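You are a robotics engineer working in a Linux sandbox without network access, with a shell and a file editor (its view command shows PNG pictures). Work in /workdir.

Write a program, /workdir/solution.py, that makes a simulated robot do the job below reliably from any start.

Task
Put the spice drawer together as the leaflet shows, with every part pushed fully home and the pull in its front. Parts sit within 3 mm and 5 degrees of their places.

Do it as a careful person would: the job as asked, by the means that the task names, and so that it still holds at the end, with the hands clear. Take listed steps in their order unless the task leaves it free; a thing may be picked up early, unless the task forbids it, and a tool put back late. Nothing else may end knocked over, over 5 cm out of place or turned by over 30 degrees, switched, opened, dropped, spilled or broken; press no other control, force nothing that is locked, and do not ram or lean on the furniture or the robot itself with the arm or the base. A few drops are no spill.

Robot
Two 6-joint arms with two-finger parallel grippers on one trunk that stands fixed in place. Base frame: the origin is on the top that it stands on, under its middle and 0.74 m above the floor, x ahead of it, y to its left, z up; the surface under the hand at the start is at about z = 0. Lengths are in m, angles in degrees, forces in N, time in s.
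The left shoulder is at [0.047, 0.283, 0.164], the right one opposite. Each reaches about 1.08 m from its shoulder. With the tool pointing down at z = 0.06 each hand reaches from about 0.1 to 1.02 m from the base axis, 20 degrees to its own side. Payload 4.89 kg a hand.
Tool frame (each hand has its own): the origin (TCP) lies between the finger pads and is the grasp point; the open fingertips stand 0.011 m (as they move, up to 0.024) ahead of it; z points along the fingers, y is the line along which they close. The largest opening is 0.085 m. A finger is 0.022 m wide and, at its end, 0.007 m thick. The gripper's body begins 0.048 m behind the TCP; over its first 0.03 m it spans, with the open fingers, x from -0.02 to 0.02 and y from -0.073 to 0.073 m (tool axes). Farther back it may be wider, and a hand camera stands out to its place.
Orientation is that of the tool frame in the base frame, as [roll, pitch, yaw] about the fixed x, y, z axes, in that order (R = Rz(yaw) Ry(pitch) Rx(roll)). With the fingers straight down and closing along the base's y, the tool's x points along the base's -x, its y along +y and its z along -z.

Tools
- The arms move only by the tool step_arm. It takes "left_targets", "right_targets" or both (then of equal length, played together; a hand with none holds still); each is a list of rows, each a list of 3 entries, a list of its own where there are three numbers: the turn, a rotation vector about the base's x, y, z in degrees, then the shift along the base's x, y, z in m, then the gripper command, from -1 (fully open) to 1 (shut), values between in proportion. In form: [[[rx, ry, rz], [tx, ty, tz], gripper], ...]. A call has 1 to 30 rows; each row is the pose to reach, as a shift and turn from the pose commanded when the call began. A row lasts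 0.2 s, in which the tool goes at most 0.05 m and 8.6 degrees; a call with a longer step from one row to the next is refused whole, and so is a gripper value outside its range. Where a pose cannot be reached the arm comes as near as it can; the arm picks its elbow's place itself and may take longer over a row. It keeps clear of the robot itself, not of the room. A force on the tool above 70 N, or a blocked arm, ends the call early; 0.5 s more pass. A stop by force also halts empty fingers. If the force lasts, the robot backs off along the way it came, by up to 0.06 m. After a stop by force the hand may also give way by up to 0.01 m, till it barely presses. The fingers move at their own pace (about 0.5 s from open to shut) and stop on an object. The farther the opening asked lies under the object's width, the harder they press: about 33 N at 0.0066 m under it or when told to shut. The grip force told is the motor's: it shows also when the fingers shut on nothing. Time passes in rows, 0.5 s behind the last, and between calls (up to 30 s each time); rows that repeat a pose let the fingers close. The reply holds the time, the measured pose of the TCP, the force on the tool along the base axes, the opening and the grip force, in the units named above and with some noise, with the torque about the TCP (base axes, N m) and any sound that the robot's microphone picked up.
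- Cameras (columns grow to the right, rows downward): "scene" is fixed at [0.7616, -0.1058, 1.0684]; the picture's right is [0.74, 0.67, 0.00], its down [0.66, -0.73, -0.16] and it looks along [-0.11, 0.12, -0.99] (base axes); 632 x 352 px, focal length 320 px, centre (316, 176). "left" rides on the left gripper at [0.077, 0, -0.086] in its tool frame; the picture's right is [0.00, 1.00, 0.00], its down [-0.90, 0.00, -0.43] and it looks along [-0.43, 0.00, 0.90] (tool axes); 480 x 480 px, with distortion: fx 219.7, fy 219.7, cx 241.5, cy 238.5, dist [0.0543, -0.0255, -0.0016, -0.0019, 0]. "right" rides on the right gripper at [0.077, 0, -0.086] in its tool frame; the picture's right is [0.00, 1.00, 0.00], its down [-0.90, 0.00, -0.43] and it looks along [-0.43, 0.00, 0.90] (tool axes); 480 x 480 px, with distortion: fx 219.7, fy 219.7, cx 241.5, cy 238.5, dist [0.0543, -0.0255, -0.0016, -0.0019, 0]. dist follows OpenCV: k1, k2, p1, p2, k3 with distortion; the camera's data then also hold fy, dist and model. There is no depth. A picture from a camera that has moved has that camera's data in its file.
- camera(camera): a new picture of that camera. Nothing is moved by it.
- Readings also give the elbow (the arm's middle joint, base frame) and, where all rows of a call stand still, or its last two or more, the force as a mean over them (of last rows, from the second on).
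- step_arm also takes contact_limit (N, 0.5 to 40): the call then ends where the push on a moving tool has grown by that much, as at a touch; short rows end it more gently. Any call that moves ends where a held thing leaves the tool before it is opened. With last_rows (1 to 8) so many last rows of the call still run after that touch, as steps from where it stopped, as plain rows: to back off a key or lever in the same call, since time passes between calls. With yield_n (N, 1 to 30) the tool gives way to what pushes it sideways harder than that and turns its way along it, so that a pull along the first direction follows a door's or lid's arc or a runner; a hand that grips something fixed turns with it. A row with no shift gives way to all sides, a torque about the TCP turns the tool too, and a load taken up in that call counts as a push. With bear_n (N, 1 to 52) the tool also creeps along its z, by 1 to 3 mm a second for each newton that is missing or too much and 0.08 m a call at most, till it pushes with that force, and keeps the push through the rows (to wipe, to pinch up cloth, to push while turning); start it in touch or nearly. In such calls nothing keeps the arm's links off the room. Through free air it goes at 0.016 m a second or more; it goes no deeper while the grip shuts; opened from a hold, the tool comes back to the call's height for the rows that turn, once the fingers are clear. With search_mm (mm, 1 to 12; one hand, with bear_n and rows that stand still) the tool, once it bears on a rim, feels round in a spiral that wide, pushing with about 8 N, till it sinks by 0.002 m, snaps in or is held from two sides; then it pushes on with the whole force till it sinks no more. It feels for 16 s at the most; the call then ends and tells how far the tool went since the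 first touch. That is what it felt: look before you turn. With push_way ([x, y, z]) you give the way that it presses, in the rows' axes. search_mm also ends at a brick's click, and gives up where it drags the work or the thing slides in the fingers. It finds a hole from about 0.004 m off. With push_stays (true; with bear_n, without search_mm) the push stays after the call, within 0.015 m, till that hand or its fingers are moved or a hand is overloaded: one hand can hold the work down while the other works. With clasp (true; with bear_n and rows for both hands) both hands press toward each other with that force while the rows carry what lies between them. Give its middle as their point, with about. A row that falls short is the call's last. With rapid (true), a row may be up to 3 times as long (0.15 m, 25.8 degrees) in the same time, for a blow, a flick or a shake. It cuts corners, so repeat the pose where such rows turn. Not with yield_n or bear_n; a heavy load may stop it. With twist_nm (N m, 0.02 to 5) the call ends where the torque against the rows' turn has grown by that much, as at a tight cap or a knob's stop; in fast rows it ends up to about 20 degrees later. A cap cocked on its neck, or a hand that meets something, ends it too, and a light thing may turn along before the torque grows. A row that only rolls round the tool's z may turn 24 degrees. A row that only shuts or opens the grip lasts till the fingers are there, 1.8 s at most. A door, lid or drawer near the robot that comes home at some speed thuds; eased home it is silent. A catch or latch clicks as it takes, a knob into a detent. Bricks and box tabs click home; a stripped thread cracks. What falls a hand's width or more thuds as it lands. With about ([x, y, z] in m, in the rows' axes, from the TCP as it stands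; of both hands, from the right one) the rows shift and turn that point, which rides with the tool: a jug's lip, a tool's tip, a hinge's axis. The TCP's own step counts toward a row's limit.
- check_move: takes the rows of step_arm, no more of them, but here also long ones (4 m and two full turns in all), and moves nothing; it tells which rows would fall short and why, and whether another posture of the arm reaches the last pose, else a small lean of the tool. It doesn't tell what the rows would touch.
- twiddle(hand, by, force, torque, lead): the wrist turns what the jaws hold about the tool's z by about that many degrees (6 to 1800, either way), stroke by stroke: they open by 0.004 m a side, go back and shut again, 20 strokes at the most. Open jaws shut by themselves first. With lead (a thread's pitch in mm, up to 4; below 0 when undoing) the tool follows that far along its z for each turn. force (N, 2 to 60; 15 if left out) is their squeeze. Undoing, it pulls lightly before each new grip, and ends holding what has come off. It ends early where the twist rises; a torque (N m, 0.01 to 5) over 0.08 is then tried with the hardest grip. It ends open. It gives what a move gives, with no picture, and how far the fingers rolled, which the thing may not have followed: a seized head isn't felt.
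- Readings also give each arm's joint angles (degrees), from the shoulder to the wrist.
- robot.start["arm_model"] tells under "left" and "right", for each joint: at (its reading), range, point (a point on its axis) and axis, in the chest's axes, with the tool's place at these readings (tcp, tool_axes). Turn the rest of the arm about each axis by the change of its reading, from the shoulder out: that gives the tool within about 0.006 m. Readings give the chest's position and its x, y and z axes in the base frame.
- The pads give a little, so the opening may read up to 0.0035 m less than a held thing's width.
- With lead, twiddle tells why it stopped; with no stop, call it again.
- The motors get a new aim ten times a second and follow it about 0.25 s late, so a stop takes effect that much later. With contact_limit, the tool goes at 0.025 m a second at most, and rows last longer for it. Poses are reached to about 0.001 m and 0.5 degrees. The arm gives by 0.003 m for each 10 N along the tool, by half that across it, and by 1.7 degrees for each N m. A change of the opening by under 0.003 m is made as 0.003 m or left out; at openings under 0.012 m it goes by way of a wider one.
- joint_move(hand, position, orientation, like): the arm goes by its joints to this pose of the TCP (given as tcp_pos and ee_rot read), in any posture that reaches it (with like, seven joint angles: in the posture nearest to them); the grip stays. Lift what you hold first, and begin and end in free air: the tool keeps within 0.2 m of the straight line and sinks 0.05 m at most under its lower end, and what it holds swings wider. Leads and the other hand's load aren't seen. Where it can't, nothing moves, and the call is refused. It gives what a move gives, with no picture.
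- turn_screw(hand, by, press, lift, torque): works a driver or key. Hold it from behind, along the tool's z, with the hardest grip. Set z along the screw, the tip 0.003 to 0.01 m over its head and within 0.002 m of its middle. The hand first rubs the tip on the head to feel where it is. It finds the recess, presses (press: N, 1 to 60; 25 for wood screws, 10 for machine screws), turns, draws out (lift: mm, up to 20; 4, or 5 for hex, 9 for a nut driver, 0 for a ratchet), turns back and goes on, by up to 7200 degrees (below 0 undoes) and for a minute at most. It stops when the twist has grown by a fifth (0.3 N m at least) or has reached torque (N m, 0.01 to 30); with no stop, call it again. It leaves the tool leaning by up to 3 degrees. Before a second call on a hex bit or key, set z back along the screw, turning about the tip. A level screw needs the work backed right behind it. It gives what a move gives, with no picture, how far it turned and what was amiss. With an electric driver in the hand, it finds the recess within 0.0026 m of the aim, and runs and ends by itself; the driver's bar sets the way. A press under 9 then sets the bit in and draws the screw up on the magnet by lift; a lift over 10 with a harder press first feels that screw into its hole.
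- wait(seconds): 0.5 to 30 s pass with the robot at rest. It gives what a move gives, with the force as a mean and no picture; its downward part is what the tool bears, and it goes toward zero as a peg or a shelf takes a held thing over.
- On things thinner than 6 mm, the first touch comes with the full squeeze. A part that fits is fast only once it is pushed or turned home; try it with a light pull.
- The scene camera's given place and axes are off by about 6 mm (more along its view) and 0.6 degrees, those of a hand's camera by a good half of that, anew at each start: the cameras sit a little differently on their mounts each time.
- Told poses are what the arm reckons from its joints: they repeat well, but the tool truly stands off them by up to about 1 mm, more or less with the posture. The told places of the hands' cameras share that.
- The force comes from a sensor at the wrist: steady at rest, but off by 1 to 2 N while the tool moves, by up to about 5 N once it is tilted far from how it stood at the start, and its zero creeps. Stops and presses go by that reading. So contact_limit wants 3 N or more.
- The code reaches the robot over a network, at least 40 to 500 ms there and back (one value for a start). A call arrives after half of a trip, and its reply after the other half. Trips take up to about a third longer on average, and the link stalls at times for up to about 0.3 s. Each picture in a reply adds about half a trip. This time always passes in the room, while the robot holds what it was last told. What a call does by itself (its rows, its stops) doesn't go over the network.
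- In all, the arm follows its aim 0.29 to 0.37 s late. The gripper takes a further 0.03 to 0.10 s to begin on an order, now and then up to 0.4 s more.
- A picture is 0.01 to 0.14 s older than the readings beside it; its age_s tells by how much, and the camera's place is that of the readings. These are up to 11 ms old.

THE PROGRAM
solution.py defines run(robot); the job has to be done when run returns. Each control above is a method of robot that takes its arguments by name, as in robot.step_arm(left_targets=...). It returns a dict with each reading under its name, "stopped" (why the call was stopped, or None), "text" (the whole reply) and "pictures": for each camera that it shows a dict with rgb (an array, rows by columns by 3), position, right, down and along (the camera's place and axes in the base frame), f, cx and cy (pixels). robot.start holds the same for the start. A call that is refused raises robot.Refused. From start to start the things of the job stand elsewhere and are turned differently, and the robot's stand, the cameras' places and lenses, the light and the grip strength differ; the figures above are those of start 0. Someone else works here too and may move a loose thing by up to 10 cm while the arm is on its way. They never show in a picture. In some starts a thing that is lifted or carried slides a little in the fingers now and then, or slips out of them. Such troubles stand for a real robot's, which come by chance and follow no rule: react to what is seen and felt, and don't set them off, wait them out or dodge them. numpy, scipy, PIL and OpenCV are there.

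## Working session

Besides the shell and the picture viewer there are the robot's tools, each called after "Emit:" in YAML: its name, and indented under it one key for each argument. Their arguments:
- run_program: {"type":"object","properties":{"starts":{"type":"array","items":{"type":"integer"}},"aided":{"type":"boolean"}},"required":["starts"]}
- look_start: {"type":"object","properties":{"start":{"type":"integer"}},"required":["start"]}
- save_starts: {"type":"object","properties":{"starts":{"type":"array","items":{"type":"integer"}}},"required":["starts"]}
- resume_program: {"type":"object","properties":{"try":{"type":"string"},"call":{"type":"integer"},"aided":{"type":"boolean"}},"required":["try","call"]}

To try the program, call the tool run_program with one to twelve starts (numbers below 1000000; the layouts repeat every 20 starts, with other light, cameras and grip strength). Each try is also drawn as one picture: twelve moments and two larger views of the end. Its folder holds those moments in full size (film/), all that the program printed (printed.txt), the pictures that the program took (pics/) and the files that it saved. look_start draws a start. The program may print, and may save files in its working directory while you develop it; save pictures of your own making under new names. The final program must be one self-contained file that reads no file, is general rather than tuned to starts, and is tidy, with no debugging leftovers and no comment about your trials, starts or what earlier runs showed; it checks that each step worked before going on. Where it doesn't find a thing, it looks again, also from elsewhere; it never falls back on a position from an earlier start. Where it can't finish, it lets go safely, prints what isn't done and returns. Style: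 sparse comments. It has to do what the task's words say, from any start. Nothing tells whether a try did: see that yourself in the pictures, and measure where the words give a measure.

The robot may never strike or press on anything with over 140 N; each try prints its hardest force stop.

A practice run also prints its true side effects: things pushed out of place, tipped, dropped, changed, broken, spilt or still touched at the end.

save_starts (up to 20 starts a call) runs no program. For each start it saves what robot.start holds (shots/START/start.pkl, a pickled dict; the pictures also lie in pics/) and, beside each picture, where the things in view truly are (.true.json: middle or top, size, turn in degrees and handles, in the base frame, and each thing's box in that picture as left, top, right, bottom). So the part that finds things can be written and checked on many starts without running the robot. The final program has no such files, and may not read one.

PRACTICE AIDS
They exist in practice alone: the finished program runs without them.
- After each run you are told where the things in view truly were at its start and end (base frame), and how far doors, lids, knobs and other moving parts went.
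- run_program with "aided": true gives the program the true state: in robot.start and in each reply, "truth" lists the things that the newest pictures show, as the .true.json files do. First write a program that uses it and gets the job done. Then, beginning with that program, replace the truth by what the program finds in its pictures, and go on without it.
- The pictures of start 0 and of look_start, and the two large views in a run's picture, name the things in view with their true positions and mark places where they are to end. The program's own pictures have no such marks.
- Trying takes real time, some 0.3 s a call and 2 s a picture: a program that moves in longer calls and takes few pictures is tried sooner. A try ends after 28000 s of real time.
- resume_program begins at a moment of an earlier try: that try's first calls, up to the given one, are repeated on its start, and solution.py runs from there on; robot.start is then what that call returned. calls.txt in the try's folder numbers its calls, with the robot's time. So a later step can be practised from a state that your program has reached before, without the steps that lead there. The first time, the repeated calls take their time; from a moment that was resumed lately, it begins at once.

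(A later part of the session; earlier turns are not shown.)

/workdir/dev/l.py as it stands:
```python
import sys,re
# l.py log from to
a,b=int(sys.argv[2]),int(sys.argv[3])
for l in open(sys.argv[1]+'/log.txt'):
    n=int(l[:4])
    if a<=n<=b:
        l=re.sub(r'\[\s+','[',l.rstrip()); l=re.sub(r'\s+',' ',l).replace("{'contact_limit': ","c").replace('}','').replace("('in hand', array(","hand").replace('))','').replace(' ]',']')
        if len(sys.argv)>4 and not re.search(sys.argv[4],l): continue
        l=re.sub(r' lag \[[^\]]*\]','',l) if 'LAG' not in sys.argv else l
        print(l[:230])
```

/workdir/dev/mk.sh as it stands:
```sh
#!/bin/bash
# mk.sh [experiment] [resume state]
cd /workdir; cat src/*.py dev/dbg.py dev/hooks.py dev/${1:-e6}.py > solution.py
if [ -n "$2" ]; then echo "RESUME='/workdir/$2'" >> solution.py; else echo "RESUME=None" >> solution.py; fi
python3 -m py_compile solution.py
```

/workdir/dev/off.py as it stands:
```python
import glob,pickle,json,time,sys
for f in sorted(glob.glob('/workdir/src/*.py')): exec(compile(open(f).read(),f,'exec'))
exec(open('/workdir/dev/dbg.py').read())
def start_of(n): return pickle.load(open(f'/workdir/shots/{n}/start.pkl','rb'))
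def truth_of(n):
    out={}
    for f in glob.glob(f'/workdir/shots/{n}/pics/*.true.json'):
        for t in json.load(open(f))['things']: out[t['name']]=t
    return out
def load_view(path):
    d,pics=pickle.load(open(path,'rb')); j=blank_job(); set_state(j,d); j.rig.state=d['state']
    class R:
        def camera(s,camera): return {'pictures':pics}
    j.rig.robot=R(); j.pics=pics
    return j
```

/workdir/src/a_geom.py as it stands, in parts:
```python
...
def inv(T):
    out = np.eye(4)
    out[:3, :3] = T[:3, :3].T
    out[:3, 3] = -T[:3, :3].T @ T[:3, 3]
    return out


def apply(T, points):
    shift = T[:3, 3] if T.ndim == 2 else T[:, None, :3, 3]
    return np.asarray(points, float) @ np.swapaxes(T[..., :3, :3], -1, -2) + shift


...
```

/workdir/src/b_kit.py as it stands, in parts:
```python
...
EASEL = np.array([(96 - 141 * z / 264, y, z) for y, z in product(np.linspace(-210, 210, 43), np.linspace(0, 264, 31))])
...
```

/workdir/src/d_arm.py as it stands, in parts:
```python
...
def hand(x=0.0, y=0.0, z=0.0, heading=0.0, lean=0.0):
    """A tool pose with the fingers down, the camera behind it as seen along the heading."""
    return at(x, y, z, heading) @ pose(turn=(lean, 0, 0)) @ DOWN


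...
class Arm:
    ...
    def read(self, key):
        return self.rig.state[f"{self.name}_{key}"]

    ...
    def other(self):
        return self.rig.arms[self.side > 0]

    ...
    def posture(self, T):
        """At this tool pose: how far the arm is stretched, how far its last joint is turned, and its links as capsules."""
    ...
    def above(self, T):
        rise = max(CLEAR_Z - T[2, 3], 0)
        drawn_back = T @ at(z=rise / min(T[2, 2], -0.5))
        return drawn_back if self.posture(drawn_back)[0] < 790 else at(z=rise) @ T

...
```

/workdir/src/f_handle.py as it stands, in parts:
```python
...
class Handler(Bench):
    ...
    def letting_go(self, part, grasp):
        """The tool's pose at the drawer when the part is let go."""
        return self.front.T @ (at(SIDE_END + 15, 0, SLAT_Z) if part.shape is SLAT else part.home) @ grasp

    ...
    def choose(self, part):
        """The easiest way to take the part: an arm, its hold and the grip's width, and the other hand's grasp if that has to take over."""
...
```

Emit:
resume_program:
  try: "033_start61"
  call: 232
  aided: true

```text
start 61: the program ran to its end; ended at 558 s after 58 calls; force stops 0; side effects: none; picture: runs/034_start61/film.png
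truly, at the start (base frame, m): left drawer side middle [0.521, -0.115, 0.035], turned 90.0 degrees; right drawer side middle [0.521, 0.205, 0.035], turned 90.0 degrees; cedar bottom slat middle [0.455, -0.255, 0.021], turned 93.0 degrees; cedar bottom slat middle [0.54, -0.255, 0.021], turned 88.0 degrees; cedar bottom slat middle [0.625, -0.255, 0.021], turned 92.0 degrees; ash drawer back middle [0.44, 0.335, 0.035], turned 90.0 degrees; long cherry divider middle [0.5, 0.345, 0.027], turned 90.0 degrees; short cherry divider middle [0.56, 0.335, 0.027], turned 90.0 degrees; turned beech pull middle [0.649, 0.301, 0.022], turned 90.0 degrees; walnut drawer front middle [0.614, 0.045, 0.038], turned 90.0 degrees; spice drawer kit board middle [0.55, 0.045, 0.011], turned 90.0 degrees; spice drawer leaflet middle [0.199, 0.046, 0.133], turned 91.0 degrees
truly, at the end (base frame, m): left drawer side middle [0.537, -0.013, 0.035], turned 93.0 degrees; right drawer side middle [0.532, 0.101, 0.035], turned 92.0 degrees; cedar bottom slat middle [0.493, 0.043, 0.017], turned 93.0 degrees; cedar bottom slat middle [0.589, 0.047, 0.017], turned 92.0 degrees; cedar bottom slat middle [0.541, 0.045, 0.017], turned 92.0 degrees; ash drawer back middle [0.464, 0.041, 0.035], turned 92.0 degrees; long cherry divider middle [0.541, 0.045, 0.038], turned 2.0 degrees; short cherry divider middle [0.541, 0.044, 0.038], turned -88.0 degrees; turned beech pull middle [0.639, 0.049, 0.041], turned 93.0 degrees
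done [0.19 0.6 ]
```

```bash
cd /workdir && python3 dev/l.py runs/034_start61 243 262 | cut -c1-190 | grep -v "slat \["; dev/mk.sh e6
```

```text
 243 464 look 2 front 0.87/452 | right side 0.91/491 | left side 0.78/218 | first slat 0.41/53 | second slat 0.53/45 | third slat 0.18/32 | back 0.89/115 | long divider 0.92/344 | short divi
 243 464 front [77.64 3.09 8.98 -0.03 0.05 2.75]
 243 464 right side [0.16 -0.21 -0.02 -0.06 0.01 -0.58]
 243 464 left side [0.09 -0.19 0.04 -0.04 -0.04 -0.24]
 243 464 back [0.05 1.76 -0.02 0.03 -0.04 -0.06]
 243 464 long divider [0.61 -0.09 0.06 -0.04 -0.06 -0.53]
 243 464 short divider hand[0.58, -0.08, -1.19, -0.06, 0.11, 0.06]
 244 464 TRUE short cherry divider [546. 44. 80.] yaw -87.0 tilt 0
 244 468 l 10 c5 at [545.1 64. 93.2] F [-0.5 1.2 -0.6] M [-0.18 -0.07 0.01] w 6.0 part [0.13 0.35 42.81 0.14 -0.07 -0.07]
 245 470 l 5 c5 at [544.7 64. 88.1] F [-0.5 0.7 -1.2] M [-0.12 -0.1 0.] w 6.0 part [-0.2 0.38 37.71 0.14 -0.17 -0.07]
 246 470 TRUE short cherry divider [546. 44. 57.] yaw -87.0 tilt 1
 246 472 l 7 c5 at [545. 64. 69.9] F [-0.9 1. -0.6] M [-0.15 -0.12 -0.01] w 6.0 part [-0.03 0.59 19.36 0.54 0.13 -0.07]
 247 473 l 5 c5 at [544.8 63.8 65.] F [-0.3 1. -0.5] M [-0.13 -0.03 0.] w 6.0 part [-0.23 0.4 14.46 0.54 0.13 -0.07]
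 248 473 TRUE short cherry divider [546. 44. 39.] yaw -87.0 tilt 1
 248 475 l 4 c12 at [545.1 63.9 52.1] F [-0.9 1. -0.3] M [-0.16 -0.11 0.] w 6.0 part [0.1 0.5 1.56 0.54 0.13 -0.07]
 249 476 l 5 at [545.1 64.1 50.6] F [-0.9 1.3 2.2] M [-0.34 -0.07 -0.01] w 6.0 part [0.11 0.48 0.21 0.14 0.13 -0.07]
 250 478 l 1 at [545.2 63.8 49.7] F [-0.4 0.7 -0.6] M [-0.11 -0.06 0.01] w 16.1
 251 479 l 5 at [544.7 63.9 110.1] F [-0.1 0.6 -1.3] M [-0.1 -0.01 -0.04] w 16.1
 253 479 look 3 front 0.86/457 | right side 0.87/483 | left side 0.86/231 | first slat 0.50/50 | second slat 0.14/28 | third slat 0.20/29 | back 0.84/102 | long divider 0.89/300 | short divi
 253 479 front [77.54 3.17 9.01 -0.01 0.09 2.73]
 253 479 right side [-0.12 -0.26 -0.01 -0.06 0.03 -0.54]
 253 479 left side [-0.43 -0.14 0.01 -0. 0.02 -0.19]
 253 479 back [0.3 1.52 0.01 -0. -0.05 -0.01]
 253 479 long divider [0.51 0.61 0.06 -0.11 -0.12 -0.51]
 253 479 short divider [-0.06 0.86 -0.12 0.05 0.15 0.01]
 253 479 SAVED s253
 253 479 INSTALL pull 0
 253 479 CHOOSE pull left [9.66 0. 18.94 0. 170. -0.] 26 False strain 15
 254 485 r 17 at [470. -470.3 499.9] F [-0.1 0. -1.3] M [0.01 0. 0.01] w 0.0
 255 489 l 17 at [649.8 282.3 92.8] F [-1.7 0.8 -0.4] M [-0.11 -0.25 -0.06] w 49.9
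 256 489 look 4 pull 0.89/144
 256 489 pull [99.41 256.89 22.04 14.99 0.51 4.33]
 257 490 l 1 at [652.7 285.2 82.9] F [-0.9 0.2 -0.7] M [-0.03 -0.14 0.] w 49.9
 258 493 NEAR leaflet -6 link 1 row 11/11 (end -6) [660. 297. 40. -4.89 168.79 22.48]
 258 493 l 11 c6 at [660. 297.5 39.2] F [0. 0.3 -0.8] M [-0.03 -0.02 0.02] w 49.9
 259 495 l 1 at [660.1 297.4 40.1] F [-0.9 0.7 -0.1] M [-0.11 -0.14 -0.02] w 25.9
 260 495 TRUE turned beech pull [649. 301. 38.] yaw 96.0 tilt 90
 260 496 l 2 at [660. 297.1 55.9] F [-0.4 0.8 -1.] M [-0.07 -0.06 -0.03] w 25.9 part [17.77 252.09 -3.31 15. 0.07 1.63]
 261 496 TRUE turned beech pull [680. 51. 41.] yaw 95.0 tilt 91
 261 499 NEAR leaflet 1 link 1 row 12/12 (end 1) [690. 51. 60. -4.38 169.93 -0.35]
 261 499 l 12 at [690.5 50.8 60.1] F [-0.2 0.9 -0.6] M [-0.13 -0.05 -0.02] w 25.9 part [36.22 -0.06 0.49 -0.06 0.34 -0.09]
 262 504 r 22 at [756.5 -21.8 93.7] F [1.8 1.2 1.1] M [-0.27 0.2 0.16] w 0.0
```

Emit:
run_program:
  starts: [79,72,81,84]
  aided: true

```text
start 79: the program ran to its end; ended at 680 s after 338 calls; force stops 0; side effects: none; picture: runs/035_start79/film.png
truly, at the start (base frame, m): left drawer side middle [0.521, -0.265, 0.035], turned 90.0 degrees; right drawer side middle [0.521, 0.055, 0.035], turned 90.0 degrees; cedar bottom slat middle [0.455, -0.405, 0.021], turned 93.0 degrees; cedar bottom slat middle [0.54, -0.405, 0.021], turned 88.0 degrees; cedar bottom slat middle [0.625, -0.405, 0.021], turned 92.0 degrees; ash drawer back middle [0.44, 0.185, 0.035], turned 90.0 degrees; long cherry divider middle [0.5, 0.195, 0.027], turned 90.0 degrees; short cherry divider middle [0.56, 0.185, 0.027], turned 90.0 degrees; turned beech pull middle [0.649, 0.151, 0.022], turned 90.0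 degrees; walnut drawer front middle [0.614, -0.105, 0.038], turned 90.0 degrees; spice drawer kit board middle [0.55, -0.105, 0.011], turned 90.0 degrees; spice drawer leaflet middle [0.204, -0.042, 0.133], turned 77.0 degrees
truly, at the end (base frame, m): left drawer side middle [0.528, -0.165, 0.035], turned 93.0 degrees; right drawer side middle [0.523, -0.051, 0.035], turned 92.0 degrees; cedar bottom slat middle [0.484, -0.109, 0.017], turned -88.0 degrees; cedar bottom slat middle [0.58, -0.105, 0.017], turned -88.0 degrees; cedar bottom slat middle [0.532, -0.107, 0.017], turned -88.0 degrees; ash drawer back middle [0.455, -0.112, 0.035], turned 92.0 degrees; long cherry divider middle [0.532, -0.108, 0.038], turned -177.0 degrees; short cherry divider middle [0.532, -0.108, 0.038], turned 92.0 degrees; turned beech pull middle [0.632, -0.103, 0.04], turned 93.0 degrees
 280   553 TROUBLE the pull is not home
done [-0.03  0.77]

start 72: the program ran to its end; ended at 390 s after 159 calls; force stops 0; side effects: drawer right is still touched; picture: runs/035_start72/film.png
truly, at the start (base frame, m): left drawer side middle [0.471, -0.115, 0.035], turned 90.0 degrees; right drawer side middle [0.471, 0.205, 0.035], turned 90.0 degrees; cedar bottom slat middle [0.405, -0.255, 0.021], turned 93.0 degrees; cedar bottom slat middle [0.49, -0.255, 0.021], turned 88.0 degrees; cedar bottom slat middle [0.575, -0.255, 0.021], turned 92.0 degrees; ash drawer back middle [0.39, 0.335, 0.035], turned 90.0 degrees; long cherry divider middle [0.45, 0.345, 0.027], turned 90.0 degrees; short cherry divider middle [0.51, 0.335, 0.027], turned 90.0 degrees; turned beech pull middle [0.599, 0.301, 0.022], turned 90.0 degrees; spice drawer leaflet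 middle [0.182, 0.109, 0.133], turned 96.0 degrees; walnut drawer front middle [0.564, 0.045, 0.038], turned 90.0 degrees; spice drawer kit board middle [0.5, 0.045, 0.011], turned 90.0 degrees
truly, at the end (base frame, m): left drawer side middle [0.471, -0.115, 0.035], turned 90.0 degrees; right drawer side middle [0.473, -0.088, 0.191], turned 30.0 degrees; cedar bottom slat middle [0.405, -0.255, 0.021], turned 93.0 degrees; cedar bottom slat middle [0.49, -0.255, 0.021], turned 88.0 degrees; cedar bottom slat middle [0.575, -0.255, 0.021], turned 92.0 degrees; ash drawer back middle [0.39, 0.335, 0.035], turned 90.0 degrees; long cherry divider middle [0.45, 0.345, 0.027], turned 90.0 degrees; short cherry divider middle [0.51, 0.335, 0.027], turned 90.0 degrees; turned beech pull middle [0.599, 0.301, 0.022], turned 91.0 degrees; spice drawer kit board middle [0.5, 0.045, 0.011], turned 90.0 degrees; walnut drawer front middle [0.564, 0.045, 0.038], turned 90.0 degrees; spice drawer leaflet middle [0.22, 0.117, 0.133], turned 87.0 degrees
  30    93 TROUBLE the right side slipped out of the fingers
  61   194 TROUBLE the right arm can't reach where it should
  62   195 TROUBLE the left arm can't reach where it should
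 105   288 TROUBLE the right arm can't reach where it should
 106   289 TROUBLE the left arm can't reach where it should
 149   382 TROUBLE the right arm can't reach where it should
 151   384 TROUBLE the left arm can't reach where it should
 154   386 TROUBLE the left arm can't reach where it should
 157   388 TROUBLE the left arm can't reach where it should

start 81: the program ran to its end; ended at 582 s after 287 calls; force stops 0; side effects: none; picture: runs/035_start81/film.png
truly, at the start (base frame, m): left drawer side middle [0.521, -0.115, 0.035], turned 90.0 degrees; right drawer side middle [0.521, 0.205, 0.035], turned 90.0 degrees; cedar bottom slat middle [0.455, -0.255, 0.021], turned 93.0 degrees; cedar bottom slat middle [0.54, -0.255, 0.021], turned 88.0 degrees; cedar bottom slat middle [0.625, -0.255, 0.021], turned 92.0 degrees; ash drawer back middle [0.44, 0.335, 0.035], turned 90.0 degrees; long cherry divider middle [0.5, 0.345, 0.027], turned 90.0 degrees; short cherry divider middle [0.56, 0.335, 0.027], turned 90.0 degrees; turned beech pull middle [0.649, 0.301, 0.022], turned 90.0 degrees; walnut drawer front middle [0.614, 0.045, 0.038], turned 90.0 degrees; spice drawer kit board middle [0.55, 0.045, 0.011], turned 90.0 degrees; spice drawer leaflet middle [0.199, 0.046, 0.133], turned 91.0 degrees
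truly, at the end (base frame, m): left drawer side middle [0.524, -0.014, 0.035], turned 91.0 degrees; right drawer side middle [0.522, 0.101, 0.035], turned 91.0 degrees; cedar bottom slat middle [0.481, 0.043, 0.017], turned 91.0 degrees; cedar bottom slat middle [0.529, 0.044, 0.017], turned 91.0 degrees; cedar bottom slat middle [0.577, 0.045, 0.017], turned 91.0 degrees; ash drawer back middle [0.452, 0.041, 0.035], turned 91.0 degrees; long cherry divider middle [0.529, 0.043, 0.038], turned 1.0 degrees; short cherry divider middle [0.529, 0.043, 0.038], turned -89.0 degrees; turned beech pull middle [0.629, 0.046, 0.04], turned 93.0 degrees
done [-0.25  0.84]

start 84: the program ran to its end; ended at 1927 s after 997 calls; force stops 0; side effects: none; picture: runs/035_start84/film.png
truly, at the start (base frame, m): left drawer side middle [0.521, -0.215, 0.035], turned 90.0 degrees; right drawer side middle [0.521, 0.105, 0.035], turned 90.0 degrees; cedar bottom slat middle [0.455, -0.355, 0.021], turned 93.0 degrees; cedar bottom slat middle [0.54, -0.355, 0.021], turned 88.0 degrees; cedar bottom slat middle [0.625, -0.355, 0.021], turned 92.0 degrees; ash drawer back middle [0.44, 0.235, 0.035], turned 90.0 degrees; long cherry divider middle [0.5, 0.245, 0.027], turned 90.0 degrees; short cherry divider middle [0.56, 0.235, 0.027], turned 90.0 degrees; turned beech pull middle [0.649, 0.201, 0.022], turned 90.0 degrees; walnut drawer front middle [0.614, -0.055, 0.038], turned 90.0 degrees; spice drawer kit board middle [0.55, -0.055, 0.011], turned 90.0 degrees; spice drawer leaflet middle [0.204, 0.025, 0.133], turned 93.0 degrees
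truly, at the end (base frame, m): left drawer side middle [0.525, -0.115, 0.035], turned 90.0 degrees; right drawer side middle [0.53, 0.003, 0.035], turned 88.0 degrees; cedar bottom slat middle [0.485, -0.052, 0.015], turned -92.0 degrees; cedar bottom slat middle [0.582, -0.056, 0.017], turned -92.0 degrees; cedar bottom slat middle [0.534, -0.056, 0.017], turned -92.0 degrees; ash drawer back middle [0.456, -0.058, 0.035], turned 88.0 degrees; long cherry divider middle [0.533, -0.057, 0.038], turned -180.0 degrees; short cherry divider middle [0.561, 0.228, 0.027], turned 90.0 degrees; turned beech pull middle [0.65, 0.201, 0.022], turned 94.0 degrees
 341   684 TROUBLE the short divider does not go in
 444   899 TROUBLE the sides do not stand square
 627  1214 TROUBLE the short divider does not go in
 730  1431 TROUBLE the sides do not stand square
 913  1744 TROUBLE the short divider does not go in
 994  1917 TROUBLE the drawer is not as it was
```

```bash
cd /workdir && python3 dev/l.py runs/035_start72 20 66 | cut -c1-230
```

```text
 20 55 r 10 at [513.7 -30.6 150.] F [-0.3 0.4 -0.2] M [-0.06 -0.06 -0.01] w 85.3
 22 59 r 17 at [504.2 -90.2 175.1] F [0.2 0.2 -0.2] M [-0.05 0.04 0.01] w 85.3
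 23 59 search right side 0.89 [54.61 160.62 8.95 -0.04 -0.09 0.08] mid [470.58 204.45 34.84]
 23 59 search left side 0.84 [54.53 -160.41 9.09 -0.02 -0.06 0.01] mid [471.85 -116.49 34.91]
 23 59 search long divider 0.92 [-50.04 300.79 8.98 -0.08 -0.04 -179.95] mid [448.4 344.64 26.9]
 23 59 search front 0.94 [64.53 0.25 8.84 -0.03 -0.02 -0.01] mid [564.2 44.58 37.78]
 23 59 search back 0.90 [-110.32 290.98 8.88 0. 0.06 -0.01] mid [388.17 334.57 34.77]
 23 59 search first slat 0.88 [76.19 -300.66 17.93 -0.09 0.03 1.81] mid [577.11 -256.28 20.71]
 23 59 search second slat 0.88 [-9.64 -300.67 17.93 0.01 0.17 178.13] mid [491.29 -256.65 20.73]
 23 59 search third slat 0.84 [-95.39 -300.75 17.92 0.07 -0.17 -176.93] mid [405.54 -257.09 20.75]
 23 59 search short divider 0.90 [10.24 290.68 8.95 -0.04 0.06 179.96] mid [508.7 334.79 26.85]
 23 59 search pull 0.82 [99.35 256.47 22.03 -0.02 -0.02 -0.02] mid [597.96 300.93 22.04]
 23 59 board [499.83 44.21 -0.08 0.03 0.06 0.2] leaflet [180.91 107. 0. 0. 0. 5.56] [array([-2.73, 3.49, -5.88, -0.2 , 0.18, -0.17]), array([3.34, -2.38, -7.02, -0.05, 0.14, -0.35])]
 23 59 SAVED s023
 23 59 INSTALL right side 0
 23 59 CHOOSE right side right [-43. -0. 42. 0. 180. 0.] 10 False strain 0
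 24 84 r 18 at [511.1 205. 105.8] F [0. -0.1 0.4] M [0. -0.03 0.03] w 34.1
 25 84 look 9 right side 0.92/202
 25 84 right side [56.26 159.42 9.14 -0.07 -0.09 -0.07]
 26 85 r 1 at [512.9 204. 95.8] F [-0.6 1. 0.5] M [-0.15 -0.09 0.03] w 34.1
 27 88 r 10 c6 at [513.3 203.9 50.8] F [0. 0.6 0.5] M [-0.1 0. 0.01] w 34.1
 28 90 r 1 at [513.3 203.9 50.8] F [-0.1 0.7 0.4] M [-0.09 0. -0.01] w 9.9
 29 90 TRUE right drawer side [471. 204. 51.] yaw 90.0 tilt 0
 29 91 r 2 at [513.2 204. 67.1] F [-0.3 0.2 -0.9] M [-0.03 -0.05 0.01] w 9.9 part [-3.12 102.26 16.72 -0.05 -0.21 -0.04]
 30 91 TRUE right drawer side [473. 233. 17.] yaw -90.0 tilt 96
 30 93 TROUBLE the right side slipped out of the fingers
 30 93 r 7 at [513.4 137.7 150.1] F [-0.3 1. 0.3] M [-0.16 -0.02 0.] w 0.0 stopped in row 6 (right hand): the held thing left the tool; the commanded pose is now the measured one
 30 93 SAVED s030
 30 93 INSTALL right side 1
 31 94 r 1 at [513.5 137.7 150.] F [-0.1 0.9 -0.2] M [-0.11 0. 0.] w 0.0
 33 100 r 20 at [469.9 -470.4 499.9] F [-0.1 0.8 -0.2] M [-0.12 0. -0.02] w 0.0
 34 101 l 1 at [469.6 469.7 499.7] F [-0.5 0.5 -0.1] M [-0.07 -0.07 0.] w 85.3
 36 106 NEAR leaflet -38 link 1 row 1/17 (end 10) [470. 470. 500. 0. 180. 0.]
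 36 106 l 17 at [498.5 294.1 174.6] F [-0.4 -0.1 -0.6] M [0.01 -0.06 0.] w 85.3
 38 111 l 17 at [488.9 293.9 174.5] F [-0.1 0.1 -0.5] M [-0.02 -0.02 0.] w 85.3
 40 114 l 10 at [509.8 114.3 150.4] F [-0.5 -0.1 -1.5] M [-0.12 -0.08 0.03] w 85.3
 42 119 l 17 at [499.9 173.8 174.6] F [-0.5 -0.9 0.2] M [0.12 -0.08 -0.02] w 85.3
 44 123 NEAR leaflet -38 link 1 row 13/14 (end -38) [470. 470. 500. -0. -180. 0.]
 44 123 l 14 at [469.7 470.2 499.9] F [-0.1 -0.1 -1.7] M [0.01 -0.03 0.01] w 85.3
 45 127 r 17 at [500.6 -206.4 175.] F [-0.4 0.2 0.] M [-0.03 -0.07 0.02] w 0.0
 47 132 r 17 at [491.1 -206.2 175.1] F [0.3 0.2 0.] M [-0.05 0.06 0.01] w 0.0
 49 135 r 10 at [509.9 -25.9 150.3] F [-0.7 0.4 0.2] M [-0.1 -0.09 -0.04] w 0.0
 51 140 r 17 at [499.3 -86. 174.6] F [0. 1. 0.1] M [-0.14 0.03 0.02] w 0.0
 52 140 search right side 0.88 [56.91 163.16 19.33 -96.44 -0.22 0.18] mid [473. 232.74 16.44]
 52 140 CHOOSE right side left [-132. -16.96 26. -0. 127.28 127.28] 52.0 True strain 1
 53 174 r 15 at [470. -470.1 499.7] F [-0.4 0.8 0.] M [-0.12 -0.03 0.01] w 0.0
 54 178 NEAR leaflet -38 link 1 row 1/17 (end 20) [470. 470. 500. 0. 180. 0.]
 54 178 l 17 at [423.9 240.3 88.1] F [-0.3 -0.6 0.2] M [0.08 -0.03 0.] w 76.3
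 55 178 look 18 right side 0.84/458
 55 178 right side [56.96 163.64 19.44 -96.43 -0.06 0.27]
 56 180 l 1 at [423.7 240.2 78.3] F [0.1 0.9 -0.1] M [-0.15 -0.01 0.] w 76.3
 57 183 l 10 c6 at [424.4 235. 33.7] F [0. 0.2 0.2] M [-0.04 -0.01 0.01] w 76.3
 58 185 l 1 at [424.7 235.1 34.3] F [0. -0.5 0.7] M [0.09 -0.19 0.] w 52.1
 59 185 TRUE right drawer side [473. 233. 32.] yaw -94.0 tilt 97
 59 186 l 2 at [424.2 235.1 50.1] F [-0.2 0.1 -1.1] M [-0.03 -0.02 0.] w 52.1 part [-2.73 106.17 25.96 -96.51 0.14 0.52]
 60 186 TRUE right drawer side [473. -86. 188.] yaw 33.0 tilt 45
 60 190 l 14 at [436.2 -51.6 201.] F [-1. -2.7 -0.9] M [0.32 -0.11 0.21] w 52.1 part [-62.76 -269.78 160.83 -40.57 23.71 -56.7]
 61 194 TROUBLE the right arm can't reach where it should
 61 194 r 15 at [566.5 -117.3 316.2] F [1.2 0.7 0.2] M [-0.11 0.14 -0.02] w 34.1 right hand out of reach, approached as far as the arm can: row 13 (row 13: the arm would meet the other arm; short by 0.022 m and 5.0 degrees)
 61 194 SAVED s061
 61 194 INSTALL right side 2
 62 195 TROUBLE the left arm can't reach where it should
 62 195 l 3 at [436.1 -51.2 202.9] F [-0.8 -2.8 -1.3] M [0.36 -0.12 0.25] w 52.1 part [-62.73 -269.26 162.51 -40.63 23.81 -56.55] left hand out of reach, approached as far as the arm can: row 1 (row 1: the arm would meet the other
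 62 195 SAVED s062
 62 195 INSTALL right side 3
 63 196 r 1 at [566.5 -117.7 316.5] F [1.6 0.8 -0.1] M [-0.14 0.18 -0.03] w 34.1
 65 200 r 13 at [469.3 -470. 500.] F [0. 0.9 -0.3] M [-0.12 0.02 0.] w 34.1
 66 200 TRUE right drawer side [472. -85. 206.] yaw 33.0 tilt 45
 66 202 l 3 at [435.5 -50.9 219.] F [-0.9 -2.8 -1.3] M [0.37 -0.16 0.21] w 52.1 part [-63.34 -268.96 178.61 -40.63 23.81 -56.55]
```

View /workdir/runs/035_start72/film.png

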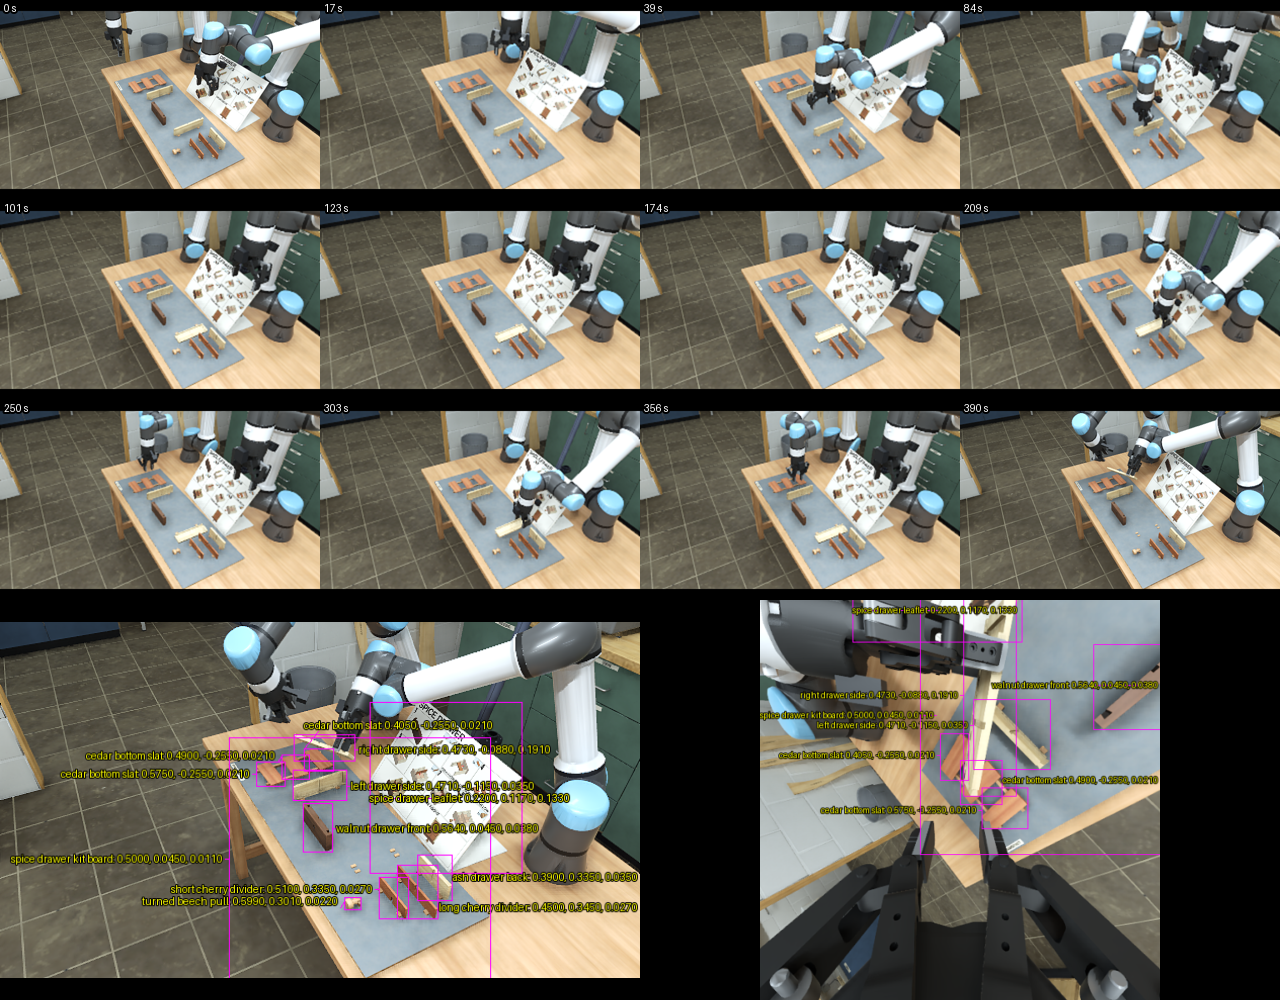

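```bash
cd /workdir && cat > dev/t_park.py <<'E'
exec(open('/workdir/dev/off.py').read())
L=pickle.load(open('/workdir/dev/layouts.pkl','rb'))
j=load_view('/workdir/runs/032_start52/v009.pkl'); rel=[inv(j.board.T)@p.T for p in j.parts]
def clear(a,T): return min(j.easel.query(np.linspace(p,q,40))[0].min()-r for p,q,r in a.posture(T)[2])
def apart(a,T,B):
    return min(cdist(np.linspace(p,q,20),np.linspace(c,d,20)).min()-r-s for (p,q,r),(c,d,s) in product(a.posture(T)[2][1:]+[(*apply(T,[(0,0,-70),(0,0,0)]),40)],a.other.posture(B)[2][1:]+[(*apply(B,[(0,0,-70),(0,0,0)]),40)]))
parks=[(520,220,480),(450,260,620),(420,300,620),(400,220,640),(380,260,600),(330,240,640)]
res={p:[] for p in parks}
for n in range(20):
    j.board.T,j.leaflet.T=L[n]; j.easel=cKDTree(apply(j.leaflet.T,EASEL))
    for p,T in zip(j.parts,rel): p.T=j.board.T@T
    work=[]
    for p in j.parts[1:]:
        a,g,w,f=j.choose(p); work+=[(a,a.above(p.T@g)),(a,p.T@g),(a,a.above(j.letting_go(p,g)))]
    for P in parks:
        ps={a:hand(P[0],P[1]*a.side,P[2]) for a in j.arms}
        res[P].append((min(clear(a,ps[a]) for a in j.arms),min(apart(a,T,ps[a.other]) for a,T in work),apart(j.arms[0],*ps.values()),j.arms[0].posture(ps[j.arms[0]])[0]))
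for P in parks:
    r=np.array(res[P]); print(P,'stretch %.0f both %.0f'%(r[0,3],r[0,2])); print('  leaf',r[:,0].round().astype(int)); print('  arm ',r[:,1].round().astype(int))
E
python3 dev/t_park.py
```

```text
(520, 220, 480) stretch 677 both 360
  leaf [ 98  60  74  91  72  71  63 110  80  77  65  69  24  72  83  90  53 104  70  33]
  arm  [122 122 150 131 107 110  86 128 131 128 122 107  10  83 128 128 128  83 122   8]
(450, 260, 620) stretch 760 both 440
  leaf [87 49 64 83 62 63 53 99 73 66 54 58 13 65 74 80 45 93 60 24]
  arm  [231 231 260 236 226 228 233 237 236 237 231 226 148 201 237 237 237 201 231 161]
(420, 300, 620) stretch 743 both 462
  leaf [83 45 60 71 58 60 50 94 64 62 50 54  9 59 71 77 38 88 56 20]
  arm  [262 262 293 267 256 255 253 268 267 268 262 256 148 228 268 268 268 228 262 181]
(400, 220, 640) stretch 767 both 360
  leaf [106  67  81  96  79  77  69 117  86  85  72  76  31  78  89  96  58 111  77  40]
  arm  [228 228 251 231 223 218 215 232 231 232 228 223 168 204 232 232 232 204 228 183]
(380, 260, 600) stretch 716 both 440
  leaf [107  69  83  84  81  77  70 118  78  86  74  77  33  74  88  96  54 112  78  41]
  arm  [228 228 256 231 221 213 205 233 231 233 228 221 128 197 233 233 233 197 228 163]
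(330, 240, 640) stretch 744 both 400
  leaf [117  79  93  95  91  88  80 129  89  97  84  88  43  85  99 107  65 123  88  51]
  arm  [260 260 283 261 254 239 224 264 261 264 260 254 168 235 264 264 264 235 260 215]
```

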